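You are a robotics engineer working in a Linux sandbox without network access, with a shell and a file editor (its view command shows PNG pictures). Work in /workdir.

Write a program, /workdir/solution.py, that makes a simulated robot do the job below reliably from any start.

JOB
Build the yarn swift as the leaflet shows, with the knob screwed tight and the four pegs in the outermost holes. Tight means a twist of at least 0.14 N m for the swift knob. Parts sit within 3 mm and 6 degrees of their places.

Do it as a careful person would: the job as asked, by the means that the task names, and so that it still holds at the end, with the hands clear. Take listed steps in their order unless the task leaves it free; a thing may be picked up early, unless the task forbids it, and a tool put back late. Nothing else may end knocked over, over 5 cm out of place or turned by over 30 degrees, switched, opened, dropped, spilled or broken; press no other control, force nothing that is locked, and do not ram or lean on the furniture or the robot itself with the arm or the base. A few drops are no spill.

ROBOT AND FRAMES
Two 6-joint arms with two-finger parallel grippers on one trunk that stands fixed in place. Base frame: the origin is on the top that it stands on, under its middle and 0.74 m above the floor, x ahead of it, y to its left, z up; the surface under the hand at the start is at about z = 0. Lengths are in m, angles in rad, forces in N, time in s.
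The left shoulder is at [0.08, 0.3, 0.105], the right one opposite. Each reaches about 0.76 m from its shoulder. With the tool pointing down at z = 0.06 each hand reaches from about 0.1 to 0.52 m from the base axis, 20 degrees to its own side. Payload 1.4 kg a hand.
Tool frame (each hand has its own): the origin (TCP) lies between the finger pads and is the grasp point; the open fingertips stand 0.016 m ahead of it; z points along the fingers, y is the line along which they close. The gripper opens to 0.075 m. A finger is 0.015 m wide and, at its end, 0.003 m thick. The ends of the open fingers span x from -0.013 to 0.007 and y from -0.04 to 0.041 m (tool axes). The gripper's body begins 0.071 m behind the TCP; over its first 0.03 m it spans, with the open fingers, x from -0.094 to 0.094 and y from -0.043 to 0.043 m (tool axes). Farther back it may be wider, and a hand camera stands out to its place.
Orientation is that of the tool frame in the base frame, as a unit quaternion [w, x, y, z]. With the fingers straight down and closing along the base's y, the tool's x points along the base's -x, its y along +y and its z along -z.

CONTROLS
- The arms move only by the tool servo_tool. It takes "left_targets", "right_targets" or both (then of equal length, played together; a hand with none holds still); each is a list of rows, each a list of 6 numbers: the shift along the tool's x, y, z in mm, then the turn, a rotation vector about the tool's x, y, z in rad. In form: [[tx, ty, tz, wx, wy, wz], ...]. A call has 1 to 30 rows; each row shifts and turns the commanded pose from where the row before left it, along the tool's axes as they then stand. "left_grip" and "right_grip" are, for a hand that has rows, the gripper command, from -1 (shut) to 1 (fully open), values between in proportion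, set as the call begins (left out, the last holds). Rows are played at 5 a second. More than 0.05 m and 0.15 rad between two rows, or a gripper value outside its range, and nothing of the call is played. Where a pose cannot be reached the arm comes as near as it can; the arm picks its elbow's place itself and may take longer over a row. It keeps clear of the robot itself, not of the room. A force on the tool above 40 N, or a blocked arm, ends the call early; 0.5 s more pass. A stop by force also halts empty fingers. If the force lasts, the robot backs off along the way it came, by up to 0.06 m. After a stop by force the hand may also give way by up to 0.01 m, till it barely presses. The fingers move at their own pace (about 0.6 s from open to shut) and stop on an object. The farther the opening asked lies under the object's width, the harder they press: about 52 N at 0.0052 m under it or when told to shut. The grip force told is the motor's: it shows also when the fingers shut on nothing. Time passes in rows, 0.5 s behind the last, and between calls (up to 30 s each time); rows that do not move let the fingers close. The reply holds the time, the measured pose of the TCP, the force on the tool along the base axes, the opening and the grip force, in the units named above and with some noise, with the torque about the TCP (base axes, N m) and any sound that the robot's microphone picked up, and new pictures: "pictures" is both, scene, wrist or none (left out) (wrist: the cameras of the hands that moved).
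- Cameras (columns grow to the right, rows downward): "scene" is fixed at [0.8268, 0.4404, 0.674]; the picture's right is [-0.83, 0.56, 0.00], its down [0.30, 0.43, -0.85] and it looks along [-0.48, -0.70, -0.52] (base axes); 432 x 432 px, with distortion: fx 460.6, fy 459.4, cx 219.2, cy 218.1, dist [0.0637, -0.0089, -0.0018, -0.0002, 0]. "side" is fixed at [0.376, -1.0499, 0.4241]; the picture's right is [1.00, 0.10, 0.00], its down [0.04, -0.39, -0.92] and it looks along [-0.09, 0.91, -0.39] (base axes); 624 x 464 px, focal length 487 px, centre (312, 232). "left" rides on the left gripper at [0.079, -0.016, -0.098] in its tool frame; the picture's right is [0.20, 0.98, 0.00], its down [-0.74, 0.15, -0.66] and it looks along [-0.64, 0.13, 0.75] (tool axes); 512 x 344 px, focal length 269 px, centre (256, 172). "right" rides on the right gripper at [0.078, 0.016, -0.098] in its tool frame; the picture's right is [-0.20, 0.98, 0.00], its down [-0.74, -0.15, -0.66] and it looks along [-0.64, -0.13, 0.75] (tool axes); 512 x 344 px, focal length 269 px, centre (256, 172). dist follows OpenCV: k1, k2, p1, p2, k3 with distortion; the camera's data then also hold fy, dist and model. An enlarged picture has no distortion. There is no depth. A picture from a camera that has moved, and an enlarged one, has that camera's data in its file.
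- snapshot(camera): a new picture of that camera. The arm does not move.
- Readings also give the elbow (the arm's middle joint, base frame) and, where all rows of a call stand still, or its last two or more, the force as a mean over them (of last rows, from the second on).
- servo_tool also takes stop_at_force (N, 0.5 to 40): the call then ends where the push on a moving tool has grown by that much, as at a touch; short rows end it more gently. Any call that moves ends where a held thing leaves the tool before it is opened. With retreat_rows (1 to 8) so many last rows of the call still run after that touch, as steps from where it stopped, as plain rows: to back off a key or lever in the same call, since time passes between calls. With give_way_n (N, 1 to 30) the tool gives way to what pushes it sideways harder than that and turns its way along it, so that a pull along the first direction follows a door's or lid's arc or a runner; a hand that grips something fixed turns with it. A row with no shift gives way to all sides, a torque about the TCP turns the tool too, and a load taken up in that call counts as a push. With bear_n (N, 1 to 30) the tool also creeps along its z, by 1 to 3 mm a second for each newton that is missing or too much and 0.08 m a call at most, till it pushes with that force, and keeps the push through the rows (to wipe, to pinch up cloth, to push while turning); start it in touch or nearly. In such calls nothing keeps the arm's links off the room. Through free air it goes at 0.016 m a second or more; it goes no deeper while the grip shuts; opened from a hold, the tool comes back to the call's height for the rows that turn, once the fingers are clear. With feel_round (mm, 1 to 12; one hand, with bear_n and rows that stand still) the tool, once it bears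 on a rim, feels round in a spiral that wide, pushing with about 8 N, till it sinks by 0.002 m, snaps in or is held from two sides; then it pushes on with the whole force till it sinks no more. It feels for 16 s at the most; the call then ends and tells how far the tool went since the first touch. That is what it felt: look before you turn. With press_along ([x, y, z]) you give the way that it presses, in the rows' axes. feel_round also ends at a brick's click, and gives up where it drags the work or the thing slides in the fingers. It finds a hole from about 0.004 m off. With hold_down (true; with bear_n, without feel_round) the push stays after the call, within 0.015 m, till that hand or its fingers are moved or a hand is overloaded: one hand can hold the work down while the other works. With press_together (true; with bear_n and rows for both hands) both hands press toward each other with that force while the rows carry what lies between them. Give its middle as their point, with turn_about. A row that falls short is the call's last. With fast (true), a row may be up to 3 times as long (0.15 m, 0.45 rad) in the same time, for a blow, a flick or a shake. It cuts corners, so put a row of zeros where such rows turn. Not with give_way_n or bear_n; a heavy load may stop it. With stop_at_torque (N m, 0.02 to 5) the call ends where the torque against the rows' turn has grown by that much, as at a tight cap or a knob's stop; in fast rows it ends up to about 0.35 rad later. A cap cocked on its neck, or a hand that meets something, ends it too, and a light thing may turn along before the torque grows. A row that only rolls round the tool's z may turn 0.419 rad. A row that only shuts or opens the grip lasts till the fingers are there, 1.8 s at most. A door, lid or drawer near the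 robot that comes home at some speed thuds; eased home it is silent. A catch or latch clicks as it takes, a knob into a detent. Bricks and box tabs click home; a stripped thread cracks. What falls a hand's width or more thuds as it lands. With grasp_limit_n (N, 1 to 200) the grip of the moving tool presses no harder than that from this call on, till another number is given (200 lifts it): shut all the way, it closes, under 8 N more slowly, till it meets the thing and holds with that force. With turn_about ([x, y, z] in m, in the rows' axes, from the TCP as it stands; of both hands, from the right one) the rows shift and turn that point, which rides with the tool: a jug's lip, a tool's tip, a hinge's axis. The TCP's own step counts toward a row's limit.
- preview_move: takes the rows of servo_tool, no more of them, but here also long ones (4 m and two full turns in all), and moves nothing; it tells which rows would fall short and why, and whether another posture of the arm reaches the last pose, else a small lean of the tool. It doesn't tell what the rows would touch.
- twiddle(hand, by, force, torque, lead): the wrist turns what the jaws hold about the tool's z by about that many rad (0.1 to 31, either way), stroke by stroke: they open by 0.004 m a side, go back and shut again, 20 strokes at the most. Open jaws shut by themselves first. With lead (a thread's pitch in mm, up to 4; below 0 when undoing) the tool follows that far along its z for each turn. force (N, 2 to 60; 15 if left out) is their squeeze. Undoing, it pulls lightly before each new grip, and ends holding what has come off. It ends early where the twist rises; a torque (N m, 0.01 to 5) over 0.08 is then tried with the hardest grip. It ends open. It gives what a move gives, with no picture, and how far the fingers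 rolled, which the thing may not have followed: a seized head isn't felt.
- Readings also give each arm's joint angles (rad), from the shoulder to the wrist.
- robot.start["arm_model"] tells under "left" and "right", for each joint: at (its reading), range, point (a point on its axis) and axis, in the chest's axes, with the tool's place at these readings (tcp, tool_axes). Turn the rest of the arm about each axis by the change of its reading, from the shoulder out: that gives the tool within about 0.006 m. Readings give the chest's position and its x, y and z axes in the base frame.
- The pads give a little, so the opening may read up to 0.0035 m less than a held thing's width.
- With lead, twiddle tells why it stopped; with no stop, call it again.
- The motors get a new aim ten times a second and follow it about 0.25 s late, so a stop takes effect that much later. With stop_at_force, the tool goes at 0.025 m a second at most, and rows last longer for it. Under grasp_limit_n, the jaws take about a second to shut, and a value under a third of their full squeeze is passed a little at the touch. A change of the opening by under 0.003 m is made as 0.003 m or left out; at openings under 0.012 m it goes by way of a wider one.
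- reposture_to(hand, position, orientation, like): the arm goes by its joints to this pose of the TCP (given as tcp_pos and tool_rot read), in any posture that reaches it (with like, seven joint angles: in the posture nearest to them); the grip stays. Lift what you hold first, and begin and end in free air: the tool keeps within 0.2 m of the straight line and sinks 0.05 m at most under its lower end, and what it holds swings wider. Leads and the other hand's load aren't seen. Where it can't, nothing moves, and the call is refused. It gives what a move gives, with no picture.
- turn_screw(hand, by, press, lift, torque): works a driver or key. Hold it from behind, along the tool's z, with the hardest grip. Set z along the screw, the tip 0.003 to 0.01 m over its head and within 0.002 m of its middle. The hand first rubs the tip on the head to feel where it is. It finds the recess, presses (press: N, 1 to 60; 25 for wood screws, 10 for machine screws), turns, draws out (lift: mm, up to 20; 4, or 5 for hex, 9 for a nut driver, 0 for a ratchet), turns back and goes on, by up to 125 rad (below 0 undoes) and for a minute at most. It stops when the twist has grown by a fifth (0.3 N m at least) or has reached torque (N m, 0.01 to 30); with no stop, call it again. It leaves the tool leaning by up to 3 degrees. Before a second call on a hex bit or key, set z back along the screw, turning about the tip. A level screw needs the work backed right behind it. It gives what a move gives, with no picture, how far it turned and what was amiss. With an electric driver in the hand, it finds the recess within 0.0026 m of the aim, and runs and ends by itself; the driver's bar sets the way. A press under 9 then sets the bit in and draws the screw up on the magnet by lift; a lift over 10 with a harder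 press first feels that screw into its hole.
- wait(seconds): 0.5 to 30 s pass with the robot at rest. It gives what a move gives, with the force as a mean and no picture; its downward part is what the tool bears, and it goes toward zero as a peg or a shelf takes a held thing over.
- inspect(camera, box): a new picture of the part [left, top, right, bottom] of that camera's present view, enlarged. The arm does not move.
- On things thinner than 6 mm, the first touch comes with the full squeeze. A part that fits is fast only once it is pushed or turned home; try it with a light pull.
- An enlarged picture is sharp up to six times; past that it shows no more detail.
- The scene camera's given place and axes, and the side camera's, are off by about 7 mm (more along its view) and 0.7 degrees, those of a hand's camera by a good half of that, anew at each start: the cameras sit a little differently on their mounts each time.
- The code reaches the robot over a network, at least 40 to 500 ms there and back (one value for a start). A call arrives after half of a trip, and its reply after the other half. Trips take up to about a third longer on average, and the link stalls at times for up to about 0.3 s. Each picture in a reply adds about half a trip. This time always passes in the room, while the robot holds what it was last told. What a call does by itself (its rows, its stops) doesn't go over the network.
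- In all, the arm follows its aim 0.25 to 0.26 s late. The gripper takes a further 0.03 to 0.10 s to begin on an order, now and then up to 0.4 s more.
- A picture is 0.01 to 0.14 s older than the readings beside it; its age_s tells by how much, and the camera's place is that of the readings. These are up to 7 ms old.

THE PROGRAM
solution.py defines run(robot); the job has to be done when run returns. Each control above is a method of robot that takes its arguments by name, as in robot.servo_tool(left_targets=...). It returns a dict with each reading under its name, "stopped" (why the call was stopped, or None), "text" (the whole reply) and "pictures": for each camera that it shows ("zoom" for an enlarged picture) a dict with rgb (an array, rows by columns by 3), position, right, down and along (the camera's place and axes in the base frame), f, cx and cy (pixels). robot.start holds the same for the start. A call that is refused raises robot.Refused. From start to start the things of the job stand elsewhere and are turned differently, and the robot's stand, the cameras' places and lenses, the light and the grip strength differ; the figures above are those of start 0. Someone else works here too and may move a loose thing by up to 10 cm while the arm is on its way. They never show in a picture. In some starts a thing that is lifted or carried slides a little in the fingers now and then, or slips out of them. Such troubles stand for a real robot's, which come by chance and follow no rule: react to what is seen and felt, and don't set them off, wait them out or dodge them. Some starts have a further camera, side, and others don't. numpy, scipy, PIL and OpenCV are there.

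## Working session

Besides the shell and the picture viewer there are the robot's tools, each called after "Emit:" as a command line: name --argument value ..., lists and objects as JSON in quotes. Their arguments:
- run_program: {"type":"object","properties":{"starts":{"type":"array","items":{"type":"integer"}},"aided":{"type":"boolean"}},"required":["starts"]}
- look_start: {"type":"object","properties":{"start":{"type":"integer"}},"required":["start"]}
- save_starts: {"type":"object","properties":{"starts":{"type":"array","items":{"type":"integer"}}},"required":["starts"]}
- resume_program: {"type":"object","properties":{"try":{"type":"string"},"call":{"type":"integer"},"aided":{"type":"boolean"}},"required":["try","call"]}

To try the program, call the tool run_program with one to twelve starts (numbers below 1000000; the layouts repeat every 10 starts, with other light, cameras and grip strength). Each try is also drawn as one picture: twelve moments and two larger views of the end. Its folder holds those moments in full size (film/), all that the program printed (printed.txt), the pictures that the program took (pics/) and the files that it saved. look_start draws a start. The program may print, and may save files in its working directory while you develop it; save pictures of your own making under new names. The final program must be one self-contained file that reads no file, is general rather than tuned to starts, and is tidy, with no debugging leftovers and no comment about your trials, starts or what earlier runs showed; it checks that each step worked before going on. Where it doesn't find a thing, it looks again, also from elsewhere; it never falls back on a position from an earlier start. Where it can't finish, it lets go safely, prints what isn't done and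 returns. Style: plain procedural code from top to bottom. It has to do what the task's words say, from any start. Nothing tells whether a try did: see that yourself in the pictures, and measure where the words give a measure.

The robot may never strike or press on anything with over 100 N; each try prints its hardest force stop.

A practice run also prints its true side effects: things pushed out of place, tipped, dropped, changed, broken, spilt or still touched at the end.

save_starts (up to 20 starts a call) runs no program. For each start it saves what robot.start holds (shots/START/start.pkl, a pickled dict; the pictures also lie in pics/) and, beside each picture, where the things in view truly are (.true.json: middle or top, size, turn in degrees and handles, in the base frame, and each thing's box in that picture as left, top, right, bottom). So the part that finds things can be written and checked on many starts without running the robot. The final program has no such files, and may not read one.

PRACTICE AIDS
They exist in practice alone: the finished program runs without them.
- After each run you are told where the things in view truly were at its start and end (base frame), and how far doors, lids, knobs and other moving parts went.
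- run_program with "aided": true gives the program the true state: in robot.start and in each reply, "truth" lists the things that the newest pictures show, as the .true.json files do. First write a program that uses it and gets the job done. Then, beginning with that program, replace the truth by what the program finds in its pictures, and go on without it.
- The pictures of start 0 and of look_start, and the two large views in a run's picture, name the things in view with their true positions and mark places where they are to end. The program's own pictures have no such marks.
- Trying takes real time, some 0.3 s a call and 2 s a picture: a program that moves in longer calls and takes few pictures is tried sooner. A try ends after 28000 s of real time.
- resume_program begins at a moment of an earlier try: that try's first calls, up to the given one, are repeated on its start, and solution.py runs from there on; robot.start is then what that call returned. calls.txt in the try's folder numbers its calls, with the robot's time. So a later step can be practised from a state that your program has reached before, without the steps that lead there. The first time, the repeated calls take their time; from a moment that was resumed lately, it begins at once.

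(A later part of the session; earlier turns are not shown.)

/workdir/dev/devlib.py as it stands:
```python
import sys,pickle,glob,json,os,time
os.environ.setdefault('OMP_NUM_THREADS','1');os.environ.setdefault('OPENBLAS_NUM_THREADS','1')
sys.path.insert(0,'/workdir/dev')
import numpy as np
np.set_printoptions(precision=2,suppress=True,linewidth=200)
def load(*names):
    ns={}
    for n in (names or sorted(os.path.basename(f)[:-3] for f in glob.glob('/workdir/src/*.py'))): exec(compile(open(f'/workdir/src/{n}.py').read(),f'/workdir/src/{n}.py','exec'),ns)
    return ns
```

```bash
cd /workdir; cat src/g_plan.py src/h_handle.py
```

```text
# ---------------------------------------------------------------- planning grips and ways

PEGS = ['peg 1', 'peg 2', 'peg 3', 'peg 4']
ROUND = ('spacer', 'knob', 'peg')
BODY = np.array([(x, y, -71) for x in np.linspace(-96, 96, 17) for y in range(-88, 89, 11) if min(abs(x), abs(y)) <= 48]) * MM


def hand_points(opening):
    fingers = [place(flat(0, side * opening / 2, 0), SHAPES[name]['point'][::2]) for side, name in ((-1, 'finger -'), (1, 'finger +'))]
    return np.vstack(fingers + [BODY])


def distances(job, points, skip=()):
    """How far each point is from the arm's column and base plate and from the things in the room, up to 40 mm."""
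    column = np.maximum(np.linalg.norm(points[:, :2] - job.arm.base[:2], axis=1) - 0.06, points[:, 2] - 0.13)
    plate = np.linalg.norm(np.maximum(np.abs(points - job.arm.base) - [0.036, 0.092, 0.06], 0), axis=1)
    found = np.minimum(column, plate).clip(max=40 * MM)
    if 'board' not in skip:
        found = np.minimum(found, points[:, 2] - MAT_TOP)
    for name, item in job.scene.items():
        if name in skip or name == 'board' or 'hand' in chain(job.scene, name):
            continue
        local, form = place(inverse(where(job.scene, name)), points), SHAPES[item.kind]
        near = np.flatnonzero((np.abs(local - UP * form['size'][2] / 2) < form['size'] / 2 + 40 * MM).all(1))
        for body in form['solids']:
            found[near] = np.minimum(found[near], (local[near] @ body['normals'].T - body['offsets']).max(1))
    return found


def clearance(job, frames, points, skip=()):
    return distances(job, np.vstack([place(frame, points) for frame in frames]), skip).min()


def room_from_upper_arm(arm, joints, points):
    swing, lift = [turn(axis * angle) for axis, angle in zip(arm.axes[:2], joints - arm.at)]
    offsets = place(tool_at(arm, joints), points) - arm.points[0] - swing @ (arm.points[1] - arm.points[0])
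    along = swing @ lift @ unit(arm.points[2] - arm.points[1])
    return np.linalg.norm(offsets - np.outer(np.maximum(offsets @ along, 0), along), axis=1).min(initial=1) - 0.045


def best_turn(job, kind, frame, grip, rise, opening, skip, roll=0.0):
    """Of the poses that are the same for such a part, the one where the hand has most room and reach.

    Returns its merit, the wrist's roll there, and the pose."""
    options = []
    for yaw in np.arange(-180, 180, 15 if kind in ROUND else 180) * DEG:
        tool = frame @ flat(0, 0, 0, yaw) @ grip
        low = joints_for(job.arm, tool)
        if joint_room(job, low) < 0.03:
            continue
        reach = min(joint_room(job, low), joint_room(job, joints_for(job.arm, raised(tool, rise), low)))
        room = clearance(job, [tool, raised(tool, rise)], hand_points(opening), skip)
        merit = min(reach / 0.15, room / (10 * MM), 1)
        options.append((merit - (0.05 if kind in ROUND else 0.3) * abs(low[5] - roll), merit, low[5], yaw))
    _, merit, roll, yaw = max(options, default=(0, -9, 0, 0))
    return merit, roll, frame @ flat(0, 0, 0, yaw)


def rise_from(job, joints, height):
    """The way straight up to that height of the tool, as far as the arm reaches."""
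    start = tool_at(job.arm, joints)
    path = line(job, joints, raised(start, height - start[2, 3]), 10 * MM) if height > start[2, 3] else []
    return [joints] + [step for step in path if joint_room(job, step) > 0.03]


def plan_way(job, goal):
    """The lowest way up, across and down to a pose on which the hand and its load keep clear of everything."""
    first, last = job.joints + job.bias, joints_for(job.arm, goal)
    load = place(job.scene[job.held].pose, SHAPES[job.scene[job.held].kind]['point'][::2]) if job.held else np.zeros((0, 3))
    points = np.vstack([hand_points(job.width), load])
    if joint_room(job, last) < 0:
        raise Setback('a pose is out of reach')
    best = (-1, None)
    for height in np.arange(min(job.scene['hand'].pose[2, 3], goal[2, 3]), 0.21, 15 * MM):
        up, down = rise_from(job, first, height), rise_from(job, last, height)
        middle = tool_at(job.arm, (up[-1] + down[-1]) / 2)
        ways = [sweep(job, up[-1], down[-1])]
        for radius in (0.26, 0.19, 0.32):
            over = job.arm.base + unit((middle[:3, 3] - job.arm.base) * [1, 1, 0]) * radius + UP * height
            via = joints_for(job.arm, pose(middle[:3, :3], over), up[-1])
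            if joint_room(job, via) > 0.03:
                ways.append(sweep(job, up[-1], via) + sweep(job, via, down[-1]))
        for way in ways:
            room = clearance(job, [tool_at(job.arm, joints) for joints in [up[-1]] + way], points)
            room = min(room, *[room_from_upper_arm(job.arm, joints, load) for joints in way])
            if room > best[0]:
                best = (room, up[1:] + way + down[-2::-1])
            if room > 13 * MM:
                return best[1]
    if best[0] < 3 * MM:
        raise Setback('there is no clear way')
    return best[1]


def cross_points(half_length, half_width, height):
    side = np.array([(x, y, height) for x in np.linspace(-half_length, half_length, 31) for y in (-half_width, half_width)])
    return np.vstack([side, side[:, [1, 0, 2]]])


def plan_site(job):
    """The foot's nearest pose at which the whole swift has room on the mat and all its holes can be reached."""
    foot, board = job.scene['foot'].pose, inverse(job.scene['board'].pose)
    shifts = np.array(list(product(np.arange(-0.12, 0.121, 0.015), np.arange(-0.12, 0.121, 0.015), np.arange(-90, 90, 5) * DEG)))
    sites = np.array([foot @ flat(x, y, 0, yaw) for x, y, yaw in shifts])

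    def spread(points):
        return np.einsum('nij,pj->npi', sites[:, :3, :3], points) + sites[:, None, :3, 3]

    def room(points, skip):
        return distances(job, spread(points).reshape(-1, 3), ['foot', 'board'] + skip).reshape(len(sites), -1).min(1)

    margin = (SHAPES['board']['size'][:2] / 2 - np.abs(place(board, spread(cross_points(0.11, 0.018, 0)))[..., :2])).min((1, 2))
    radii = np.linalg.norm((spread(cross_points(0.18, 0, 0)[[0, 61, 62, 123]]) - job.arm.base)[..., :2], axis=2)
    reach = np.minimum(radii.min(1) - 0.115, 0.38 - radii.max(1))
    keep = (margin > 0) & (reach > 0)
    if not keep.any():
        raise Setback('there is no room for the swift')
    sites, shifts, margin, reach = sites[keep], shifts[keep], margin[keep], reach[keep]
    feet = np.minimum(room(cross_points(0.11, 0.018, 0.01), ['cross foot']), room(cross_points(0.11, 0.018, 0.01)[:62], []))
    arms = room(cross_points(0.2, 0.015, 0.01), ['cross foot', 'spacer', 'lower arm'])
    merit = np.min([margin / 0.01, reach / 0.02, feet / 0.02, arms / 0.015], 0).clip(max=1)
    best = np.argmax(merit - 2 * np.linalg.norm(shifts[:, :2], axis=1) - 0.1 * np.abs(shifts[:, 2]) - 0.1 * shifts.round(6).any(1))
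    if merit[best] < 0.2:
        raise Setback('there is no room for the swift')
    return sites[best]


# ---------------------------------------------------------------- looking, taking and placing

HOVER = 2.3 * MM


def view_now(job):
    hand = {name: copy(job.scene[name]) for name in ('hand', 'finger -', 'finger +')}
    return SimpleNamespace(picture=job.reply['pictures'][job.hand], joints=job.joints, hand=hand)


def settle_scene(scene):
    for item in scene.values():
        if item.on is None:
            item.expected = item.pose


def look(job, *names, closely=False):
    """Takes a picture and fits the scene to it; the named things have to be where the scene has them."""
    servo(job, [STILL], pictures='wrist')
    job.scene = follow_picture(job.scene, job.reply['pictures'][job.hand], job.held)
    job.bias = joints_for(job.arm, job.scene['hand'].pose, job.joints + job.bias) - job.joints
    settle_scene(job.scene)
    if job.held and job.width < SHAPES[job.scene[job.held].kind]['size'][1] - 7 * MM:
        raise Setback(f'the {job.held} is not in the fingers')
    for name in filter(None, names):
        item = job.scene[name]
        if item.met < 0.35 * item.shown - 20 or closely and item.seen > 15 and item.support < 0.25:
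            raise Setback(f'the {name} is not where it was')


def travel(job, goal, **options):
    follow(job, plan_way(job, goal), **options)


def error_to(job, goal, point):
    """How a point of the tool has to shift, and the tool to turn, to be as at the goal."""
    frame = job.scene['hand'].pose
    return np.r_[place(goal, point) - place(frame, point), turn_vector(goal[:3, :3] @ frame[:3, :3].T)]


def creep(job, goal, tolerance):
    """Goes to a near pose and corrects by the readings till it is within the tolerances."""
    go_straight(job, goal)
    for _ in range(4):
        error = error_to(job, goal, np.zeros(3)) / tolerance
        if np.abs(error).max() < 1:
            return
        adjust(job, error, slopes_at(job, np.zeros(3)) / tolerance[:, None])


def grips(kind):
    """Tool poses on a part that leave its joint free; a leaning tool reaches farther."""
    along, height, leans = {'foot': (0.032, 0.020, (0, 10)), 'cross foot': (0.032, 0.020, (0, 10)),
                            'lower arm': (0.032, 0.019, (0, 10)), 'upper arm': (0.030, 0.019, (0, 10)),
                            'spacer': (0, 0.0185, (0,)), 'knob': (0, 0.0225, (0,)), 'peg': (0, 0.055, (20, 10))}[kind]
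    return [pose(turn([0, -lean * DEG, 0]) @ DOWN, [along, 0, height]) for lean in leans]


def pick(job, name, goal):
    """Takes a part, in a grip that also suits its goal, and lifts it a little."""
    kind = job.scene[name].kind
    width = SHAPES[kind]['size'][1]
    opening, options = width + 20 * MM, []
    for grip in grips(kind):
        placing, roll, _ = best_turn(job, kind, goal, grip, 30 * MM, width + 12 * MM, ['board', name])
        taking, _, frame = best_turn(job, kind, where(job.scene, name), grip, 30 * MM, opening, ['board', name], roll)
        options.append((min(taking, placing, 0.7), frame, grip))
    merit, frame, grip = max(options, key=lambda option: option[0])
    if merit < -0.1:
        raise Setback(f'the {name} cannot be reached')
    job.scene[name] = thing(kind, frame, LYING)
    set_fingers(job, opening)
    depth = min(min(SHAPES[kind]['size'][2], 20 * MM if kind == 'foot' else 1) - grip[2, 3] + 16 * MM, 25 * MM)
    travel(job, raised(frame @ grip, depth + 18 * MM))
    look(job, name, closely=True)
    creep(job, raised(where(job.scene, name) @ grip, depth + 3 * MM), six(2, 2, 3, 1, 1, 1))
    look(job, name, closely=True)
    creep(job, where(job.scene, name) @ grip, six(1, 1, 1.3, 0.7, 0.7, 0.7))
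    set_fingers(job, 0)
    look(job, name)
    lying = where(job.scene, name)
    job.scene[name] = thing(kind, inverse(job.scene['hand'].pose) @ lying, GRIPPED, 'hand')
    job.held, job.origin = name, lying
    go_straight(job, raised(job.scene['hand'].pose, 22 * MM))
    look(job, name)


def miss_of(job, base, seat):
    """How far the held part is from a seat on its base, along the seat's axes."""
    return step_between(where(job.scene, base) @ seat, where(job.scene, job.held))


def hand_over(job, base, seat, height):
    return raised(where(job.scene, base) @ seat, height) @ inverse(job.scene[job.held].pose)


def carry_to(job, base, seat, height, roll=None):
    """Brings the held part above its seat; returns the seat, turned as suits the hand."""
    item = job.scene[job.held]
    merit, _, frame = best_turn(job, item.kind, where(job.scene, base) @ seat, inverse(item.pose), height,
                                job.width + 12 * MM, ['board'], roll or job.joints[5])
    if merit < -0.5:
        raise Setback(f'the place for the {job.held} cannot be reached')
    seat = inverse(where(job.scene, base)) @ frame
    travel(job, hand_over(job, base, seat, height))
    look(job, base, job.held, closely=True)
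    return seat


def dip_into(job, base, seat, mouth, entry, tries):
    """Aims the held part at the mouth of a fit, which is so high above the seat and so high on the part, and dips it.

    After failed tries the aim spirals outward. Returns how far the part is then from the mouth."""
    wide = 0.35 * MM * np.sqrt(max(tries - 1, 0))
    aim = seat @ flat(wide * np.cos(2.4 * tries), wide * np.sin(2.4 * tries), 0)
    for step in range(16):
        point = place(job.scene[job.held].pose, UP * entry)
        error, slopes = error_to(job, hand_over(job, base, aim, mouth), point), slopes_at(job, point)
        weights = np.eye(6)
        weights[:2, 2] = -slopes[:2, SHOULDER] / slopes[2, SHOULDER]
        weights /= six(0.55, 0.55, 2, 1.3, 1.3, 1.2)[:, None]
        miss = weights @ error + [0, 0, HOVER * weights[2, 2], 0, 0, 0]
        if max(np.linalg.norm(miss[:2]), *np.abs(miss[2:])) < max(1, step / 7):
            dip(job, 3.5 * MM - error[2], point)
            look(job, base, job.held)
            return -error_to(job, hand_over(job, base, aim, mouth), place(job.scene[job.held].pose, UP * entry))[:3]
        adjust(job, miss, weights @ slopes)
        look(job, base, job.held)
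    raise Setback(f'the {job.held} cannot be aimed')


def push_in(job, base, seat, mouth, entry):
    """Brings the held part into the mouth of a fit."""
    go_straight(job, hand_over(job, base, seat, mouth + HOVER + MM))
    look(job, base, job.held)
    for tries in range(16):
        miss = dip_into(job, base, seat, mouth, entry, tries)
        if miss[2] < -1.8 * MM and np.linalg.norm(miss[:2]) < 3.5 * MM:
            return
    raise Setback(f'the {job.held} does not go in')


def lower(job, base, seat):
    """Lowers the held part along its fit by steps too short to twist it in the fingers; eases it where it sticks."""
    stuck = False
    for _ in range(30):
        miss = miss_of(job, base, seat)
        if miss[2] < 2 * MM or stuck and miss[2] < 3.5 * MM:
            return
        straight = np.linalg.norm(miss[:2]) < 1.8 * MM and np.abs(miss[3:]).max() < 1.3 * DEG
        drop = -1.5 * MM if stuck else min(7.5 * MM, miss[2] + 0.5 * MM) if straight else 1 * MM
        go_straight(job, hand_over(job, base, seat, miss[2] - drop), 2 * MM, free=False)
        look(job, base, job.held)
        stuck = straight and not stuck and miss_of(job, base, seat)[2] > miss[2] - 0.4 * drop
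    raise Setback(f'the {job.held} does not go down')


def let_go(job, base, seat, doubt):
    """Opens the fingers a little and rises."""
    name, job.held = job.held, None
    job.scene[name] = thing(job.scene[name].kind, seat, doubt, base)
    set_fingers(job, job.width + 14 * MM)
    follow(job, rise_from(job, job.joints + job.bias, job.scene['hand'].pose[2, 3] + 25 * MM))
    look(job, name)
```

```bash
cd /workdir; cat src/z_run.py dev/wrap.py dev/restore.py dev/ov.py
```

```text
# ---------------------------------------------------------------- the job

# What goes onto the bolt, in order: on what it rests, its seat there, the height of its half-lap, and its play.
STACK = {'cross foot': ('foot', flat(0, 0, 0, np.pi / 2), 20 * MM, six(0.4, 0.4, 1, 0.3, 0.3, 1)),
         'spacer': ('foot', flat(0, 0, 20 * MM), 0, six(0.4, 0.4, 1, 0.3, 0.3, 0)),
         'lower arm': ('foot', flat(0, 0, 32 * MM), 0, six(0.4, 0.4, 1, 0.3, 0.3, 4)),
         'upper arm': ('lower arm', flat(0, 0, 0, np.pi / 2), 18 * MM, six(0.4, 0.4, 1, 0.3, 0.3, 1))}
ARMS = ('lower arm', 'upper arm')
KNOB_SEAT = flat(0, 0, 50 * MM)
ON_THREAD = six(0.3, 0.3, 1, 0.3, 0.3, 0)
STROKE = 3.3
HAND = ('hand', 'camera', 'finger -', 'finger +')


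def begin(robot):
    start = robot.start
    board = board_in(start['pictures'].values())
    hand = 'right' if board[1, 3] < 0 else 'left'
    mount = inverse(read_pose(start, hand)) @ camera_pose(start['pictures'][hand])
    scene = {'hand': thing(None, np.eye(4), READ), 'camera': thing(None, mount, FIXED, 'hand'),
             'finger -': thing('finger -', np.eye(4), FIXED, 'hand'), 'finger +': thing('finger +', np.eye(4), FIXED, 'hand'),
             'board': thing('board', board, FIXED)}
    job = SimpleNamespace(robot=robot, hand=hand, arm=arm_of(start, hand), scene=scene, held=None, tight=False,
                          joints=np.array(start[hand + '_joint angles'])[JOINTS], bias=np.zeros(6), sag=np.zeros(6), play=PLAY)
    note(job, start)
    job.command = job.joints
    return job


def fitted(job, name):
    """Whether the part has been built into the swift."""
    return name in job.scene and 'foot' in chain(job.scene, name)[1:]


def above(job, azimuth, radius, height):
    return pose(turn(UP * azimuth) @ DOWN, job.arm.base + [radius * np.cos(azimuth), radius * np.sin(azimuth), height])


def look_around(job):
    """Pictures of the whole board from above, by which the camera's mount, the board and the bias are set."""
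    ends = sorted(bearing(job.arm, end) for end in place(job.scene['board'].pose, [[-0.28, 0, 0], [0.28, 0, 0]]))
    azimuths = np.linspace(*ends, 4)
    follow(job, rise_from(job, job.joints + job.bias, 0.16), opening=OPEN)
    views = []
    for azimuth, radius in [(a, 0.28) for a in azimuths] + [(a, 0.15) for a in azimuths[::-1]]:
        follow(job, sweep(job, job.joints + job.bias, joints_for(job.arm, above(job, azimuth, radius, 0.16))))
        servo(job, [STILL], pictures='wrist')
        views.append(view_now(job))
    job.scene['camera'].pose = fit_mount(job.scene, [view.picture for view in views])
    board, job.bias = fit_board(job, views)
    shift = board @ inverse(job.scene['board'].pose)
    for name, item in job.scene.items():
        if item.on is None:
            item.pose = item.expected = shift @ item.pose
    for view in views:
        view.hand['hand'] = thing(None, tool_at(job.arm, view.joints + job.bias), READ)
    return views


def survey(job):
    """Looks the board over, checks what is built and finds every loose part anew."""
    views = look_around(job)
    built = [name for name in (*STACK, 'knob', *PEGS) if fitted(job, name)]
    scene = {name: item for name, item in job.scene.items() if name in (*HAND, 'board', *built) or name == 'foot' and built}
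    for name in built[::-1]:
        if weigh(scene, views, name, scene[name])[0] < 0.45:
            del scene[name]
        elif name not in PEGS:
            break
    for name in ('lower arm', 'upper arm', 'foot', 'cross foot', 'rack', 'knob', 'spacer'):
        if name not in scene and not find_part(scene, views, name, name):
            print(f'the {name} is not to be seen')
    holes = [scene['rack'].pose @ flat(x * MM, 0, 2 * MM) for x in (-82.5, -27.5, 27.5, 82.5)]
    for hole in sorted(holes, key=lambda hole: np.linalg.norm(hole[:3, 3] - job.arm.base)):
        name = next((name for name in PEGS if name not in scene), None)
        share = weigh(scene, views, name, thing('peg', hole, LYING))[0] if name else 0
        if share > 0.45:
            scene[name] = thing('peg', hole, LYING)
    for view in views + views:
        scene = fit(seen_from(scene, view), view.picture, (10, 5, 3))
        settle_scene(scene)
    job.scene = scene
    job.bias = joints_for(job.arm, scene['hand'].pose, job.joints + job.bias) - job.joints


def on_mat(frame):
    return flat(*frame[:2, 3], MAT_TOP, yaw_of(frame))


def set_down(job, site):
    """Puts the held part on the mat."""
    seat = carry_to(job, None, site, 15 * MM)
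    creep(job, hand_over(job, None, seat, 4 * MM), six(2, 2, 2, 1, 1, 1))
    go_straight(job, hand_over(job, None, seat, -0.5 * MM), 3 * MM, free=False)
    look(job, job.held)
    let_go(job, None, on_mat(where(job.scene, job.held)), LYING)


def set_foot(job):
    site = plan_site(job)
    if np.abs(step_between(site, job.scene['foot'].pose)).max() > 1e-6:
        pick(job, 'foot', site)
        set_down(job, site)


def thread_on(job, name, base, seat, lap, doubt):
    """Puts a part over the bolt and down to its seat, through a half-lap of that height if it has one."""
    pick(job, name, where(job.scene, base) @ seat)
    top = BOLT_TOP + MAT_TOP - (where(job.scene, base) @ seat)[2, 3]
    seat = carry_to(job, base, seat, top + 12 * MM)
    entry = lap / 2 + 0.2 * MM if lap else 0
    push_in(job, base, seat, top - entry, entry)
    lower(job, base, seat)
    let_go(job, base, seat, doubt)


def comes_along(job):
    """Whether the swift rises with the hand in a light pull; it is set down again."""
    lying = job.scene['foot']
    job.scene['foot'] = foot = thing('foot', inverse(job.scene['hand'].pose) @ lying.pose, six(3, 3, 3, 2, 2, 2), 'hand')
    dip(job, -7 * MM)
    look(job)
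    shift = place(job.scene['foot'].pose, UP * BOLT_TOP) - place(foot.pose, UP * BOLT_TOP)
    if np.linalg.norm(shift) > 3 * MM or min(job.scene[arm].support for arm in ARMS) < 0.4:
        job.scene['foot'] = lying
        return False
    dip(job, 5 * MM)
    look(job)
    job.scene['foot'] = thing('foot', on_mat(where(job.scene, 'foot')), LYING)
    return True


def start_knob(job):
    """Sets the knob on the bolt and turns it till the thread has caught."""
    pick(job, 'knob', where(job.scene, 'foot') @ KNOB_SEAT)
    for tries in range(8):
        seat = carry_to(job, 'foot', KNOB_SEAT, 24 * MM, -1.5)
        go_straight(job, hand_over(job, 'foot', seat, 11 * MM + HOVER + MM))
        look(job, 'foot', 'knob')
        dip_into(job, 'foot', seat, 11 * MM, 0, 3 * tries)
        start = raised(job.scene['hand'].pose, -2 * MM)
        follow(job, swivel(job, start, where(job.scene, 'foot')[:3, 3], -STROKE, 0.7 * MM), free=False)
        look(job, 'foot')
        if comes_along(job):
            job.scene['knob'], job.held = thing('knob', raised(KNOB_SEAT, 8 * MM), ON_THREAD, 'foot'), None
            return
    raise Setback('the knob does not catch')


def regrip_knob(job, force):
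    """Opens the fingers, turns the hand back and grips the knob anew."""
    def around(yaw):
        return flat(*where(job.scene, 'knob')[:3, 3], yaw) @ pose(DOWN, [0, 0, 24 * MM])

    play(job, [job.joints + job.sag])
    set_fingers(job, 44 * MM)
    start = around(yaw_of(job.scene['hand'].pose) - np.pi)
    follow(job, swivel(job, start, start[:3, 3], STROKE * (1.4 + job.joints[5]) / 3))
    tolerance = six(1, 1, 1.5, 1, 1, 10)
    for _ in range(5):
        look(job, 'foot', 'knob')
        error = error_to(job, around(yaw_of(job.scene['hand'].pose) - np.pi), UP * 10 * MM) / tolerance
        if np.abs(error).max() < 1:
            break
        adjust(job, error, slopes_at(job, UP * 10 * MM) / tolerance[:, None])
    set_fingers(job, 0, grasp_limit_n=force)


def screw_knob(job):
    """Runs the knob down till it resists. Then bears on it, so that the swift cannot turn along, and tightens it."""
    friction = [0.1]
    for _ in range(24):
        regrip_knob(job, 15)
        knob, start = job.scene['knob'], raised(job.scene['hand'].pose, -1.5 * MM)
        try:
            follow(job, swivel(job, start, where(job.scene, 'knob')[:3, 3], -STROKE, 0.7 * MM), free=False, stop_at_torque=0.15)
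        except Setback:
            if knob.pose[2, 3] < KNOB_SEAT[2, 3] + 3 * MM:
                break
        else:
            friction.append(job.reply[job.hand + '_torque'][2])
            knob.pose = knob.expected = raised(knob.pose, -0.7 * MM)
    else:
        raise Setback('the knob does not run down')
    regrip_knob(job, 200)
    way = swivel(job, raised(job.scene['hand'].pose, -10 * MM), where(job.scene, 'knob')[:3, 3], -0.87)
    offset = job.command - way[0]
    for joints in way[1:]:
        play(job, [joints + offset] * 2)
        job.tight = job.reply[job.hand + '_torque'][2] > np.median(friction) + 0.28
        if job.tight:
            break
    play(job, [job.joints + job.sag] * 2)
    set_fingers(job, 44 * MM)
    follow(job, rise_from(job, job.joints + job.bias, job.scene['hand'].pose[2, 3] + 25 * MM))
    look(job, 'foot', 'knob')
    if not job.tight:
        raise Setback('the knob is not tight')


def set_peg(job, name, base, along):
    pick(job, name, where(job.scene, base) @ flat(along, 0, 2 * MM))
    seat = carry_to(job, base, flat(along, 0, 2 * MM), 30 * MM)
    push_in(job, base, seat, 16 * MM, 0)
    lower(job, base, seat)
    let_go(job, base, seat, six(0.4, 0.4, 3, 2, 2, 0))


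def build(job):
    if not fitted(job, 'cross foot'):
        set_foot(job)
    for name, fit_on_bolt in STACK.items():
        if not fitted(job, name):
            thread_on(job, name, *fit_on_bolt)
    if not fitted(job, 'knob'):
        start_knob(job)
    if not job.tight:
        screw_knob(job)
    holes = [(arm, side * 0.18) for arm in ('lower arm', 'upper arm') for side in (-1, 1)]
    holes.sort(key=lambda hole: -np.linalg.norm(place(where(job.scene, hole[0]), [hole[1], 0, 0]) - job.scene['rack'].pose[:3, 3]))
    for name, hole in zip(PEGS, holes):
        set_peg(job, name, *hole)
    travel(job, above(job, 0, 0.22, 0.17))


def free_hand(job):
    """Gets the fingers empty after a setback."""
    if job.held and job.width > SHAPES[job.scene[job.held].kind]['size'][1] - 7 * MM:
        raise KeyError('still holding')
    if job.held:
        del job.scene[job.held]
    job.held = None
    set_fingers(job, min(job.width + 14 * MM, OPEN))


def run(robot):
    job = begin(robot)
    for _ in range(6):
        try:
            survey(job)
            build(job)
            return
        except Setback as setback:
            print(setback)
            free_hand(job)




# ---- development logging
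import pickle as _pk, traceback as _tb, sys as _sys, time as _time
_LOG = []; _TXT = []; _N = [0]
np.set_printoptions(precision=2, suppress=True, linewidth=220)
def _say(*a): _TXT.append(' '.join(str(x) for x in a))
def _stack():
    f = _sys._getframe(2); out = []
    while f and f.f_code.co_name != '_real_run' and len(out) < 9:
        n = f.f_code.co_name
        if n not in ('run', 'wrapped', '<module>'): out.append(n)
        if n == 'run': break
        f = f.f_back
    return '<'.join(out[:3])
_look = look
def look(job, *a, **k):
    before = job.scene['hand'].pose
    try: return _look(job, *a, **k)
    finally:
        r = job.reply; sc = {n: copy(i) for n, i in job.scene.items()}
        f = _sys._getframe(1).f_locals
        m = miss_of(job, f['base'], f['seat']) / six(1,1,1,1,1,1) if job.held and 'seat' in f and 'base' in f else ''
        if isinstance(m, str) and 'grip' in f and 'name' in f and f['name'] in sc: m = 'g' + str(step_between(where(sc, f['name']) @ f['grip'], sc['hand'].pose) / six(1,1,1,1,1,1))
        _LOG.append(dict(picture=r['pictures'].get(job.hand), scene=sc, truth=r.get('truth'), tag=_stack(), call=_N[0], held=job.held, bias=job.bias, joints=job.joints, command=job.command, sag=job.sag.copy(), extra={k: copy(v) for k, v in vars(job).items() if k not in ('robot', 'arm', 'scene', 'reply', 'views')}))
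        low = {n: (round(i.seen), round(float(i.support), 2)) for n, i in sc.items() if i.kind and i.seen > 10 and i.support < 0.6}
        _say(f'#{len(_LOG)-1} c{_N[0]} {_stack()} [{job.held}] w{job.width*1000:.1f} F{np.array(r[job.hand+"_ft_force"]).round(0)}', m, f"try{f['tries']}" if 'tries' in f else '', low or '')
_print = print
def print(*a): _say('PRINT', *a); _print(*a)
_SURV = []
_look_around = look_around
def look_around(job):
    v = _look_around(job); _SURV.append(dict(views=v, scene={n: copy(i) for n, i in job.scene.items()}, call=_N[0], truth=job.reply.get('truth'))); _say('SURVEY c', _N[0]); return v
_weigh = weigh
def weigh(scene, views, name, item):
    out = _weigh(scene, views, name, item); _say(f'      weigh {name} as {item.kind}: {out[0]:.2f} {out[1]:.0f} at', out[2][:3, 3] * 1000); return out
_MOVES = []
_follow = follow
def follow(job, path, free=True, **options):
    before = job.joints + job.bias; c0 = job.command; j0 = job.joints
    _follow(job, path, free, **options)
    _MOVES.append(dict(path=np.array([before] + list(path)), free=free, c0=c0, j0=j0, command=job.command, joints=job.joints, bias=job.bias, held=job.held, tag=_stack(), call=_N[0]))
class _R:
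    def __init__(s, r): s.r = r; s.start = r.start; s.Refused = r.Refused; s.calls = []
    def __getattr__(s, n):
        def call(**k):
            out = getattr(s.r, n)(**k); _N[0] += 1
            s.calls.append((n, k, {a: b for a, b in out.items() if a not in ('pictures',)}))
            if 'screw_knob' in _stack() and 'regrip' not in _stack() and 'look' not in _stack(): _say('   torque', out['right_torque'][2], out['right_ft_force'][2])
            if out.get('stopped'): _say('   STOP', n, out['stopped'])
            extra = [l for l in out['text'].split('\n') if l.strip() and not l.startswith(('left', 'right', 'chest', 'clock', 'stops so', 'stopped in')) and 'picture' not in l]
            if extra: _say('   TEXT', n, extra)
            return out
        return call
_real_run = run
def run(robot):
    r = _R(robot)
    try: _real_run(r)
    except Exception: _say(_tb.format_exc()); print(_tb.format_exc().strip().split("\n")[-1])
    _pk.dump((robot.start, _LOG, r.calls), open('log.pkl', 'wb')); _pk.dump(_SURV, open('surv.pkl', 'wb')); _pk.dump(_MOVES, open('moves.pkl', 'wb')); open('log.txt', 'w').write('\n'.join(_TXT) + '\n')

def restore(robot, folder, call):
    import pickle
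    start, LOG, calls = pickle.load(open('/workdir/runs/' + folder + '/log.pkl', 'rb'))
    L = [L for L in LOG if L['call'] == call][-1]
    job = SimpleNamespace(robot=robot, hand='right', arm=arm_of(start, 'right'), scene=L['scene'], bias=L['bias'], sag=L['sag'], held=L['held'], command=L['command'], joints=L['joints'], play=PLAY)
    for k, v in L.get('extra', {}).items(): setattr(job, k, v)
    note(job, robot.start)
    return job
"""python dev/ov.py rundir out.png scale i j k ... : overlays of logged looks"""
import sys, pickle, numpy as np, cv2
sys.path.insert(0,'/workdir/dev')
from devlib import load
G=load(); globals().update(G)
def overlay(L, scale=2, crop=None):
    pic, sc = L['picture'], L['scene']
    im = cv2.resize(pic['rgb'], None, fx=scale, fy=scale, interpolation=cv2.INTER_CUBIC)[..., ::-1].copy()
    e = scene_edges(sc, pic, False)
    if len(e['name']):
        off, s = match_edges(pic, e, 3)
        met = ((np.abs(off) < 1.3) & (s > 0)).any(1)
        for p, m in zip(e['pixel'], met):
            cv2.circle(im, tuple(np.rint((p + .5) * scale - .5).astype(int).tolist()), 1, (0,255,0) if m else (0,0,255), -1)
    if crop: im = im[int(crop[1]*scale):int(crop[3]*scale), int(crop[0]*scale):int(crop[2]*scale)].copy()
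    return im
if __name__ == '__main__':
    st, LOG, calls = pickle.load(open(sys.argv[1] + '/log.pkl', 'rb'))
    scale = float(sys.argv[3]); ims = []; crop=None
    for a in sys.argv[4:]:
        if ',' in a: crop=[int(v) for v in a.split(',')]; continue
        im = overlay(LOG[int(a)], scale, crop); cv2.putText(im, f"#{a} {LOG[int(a)]['tag']}", (4, 14), 0, .45, (255,255,0), 1); ims.append(im)
    cols = max(1, min(len(ims), 1600 // ims[0].shape[1]))
    while len(ims) % cols: ims.append(np.zeros_like(ims[0]))
    cv2.imwrite(sys.argv[2], np.vstack([np.hstack(ims[i:i+cols]) for i in range(0, len(ims), cols)]))
```

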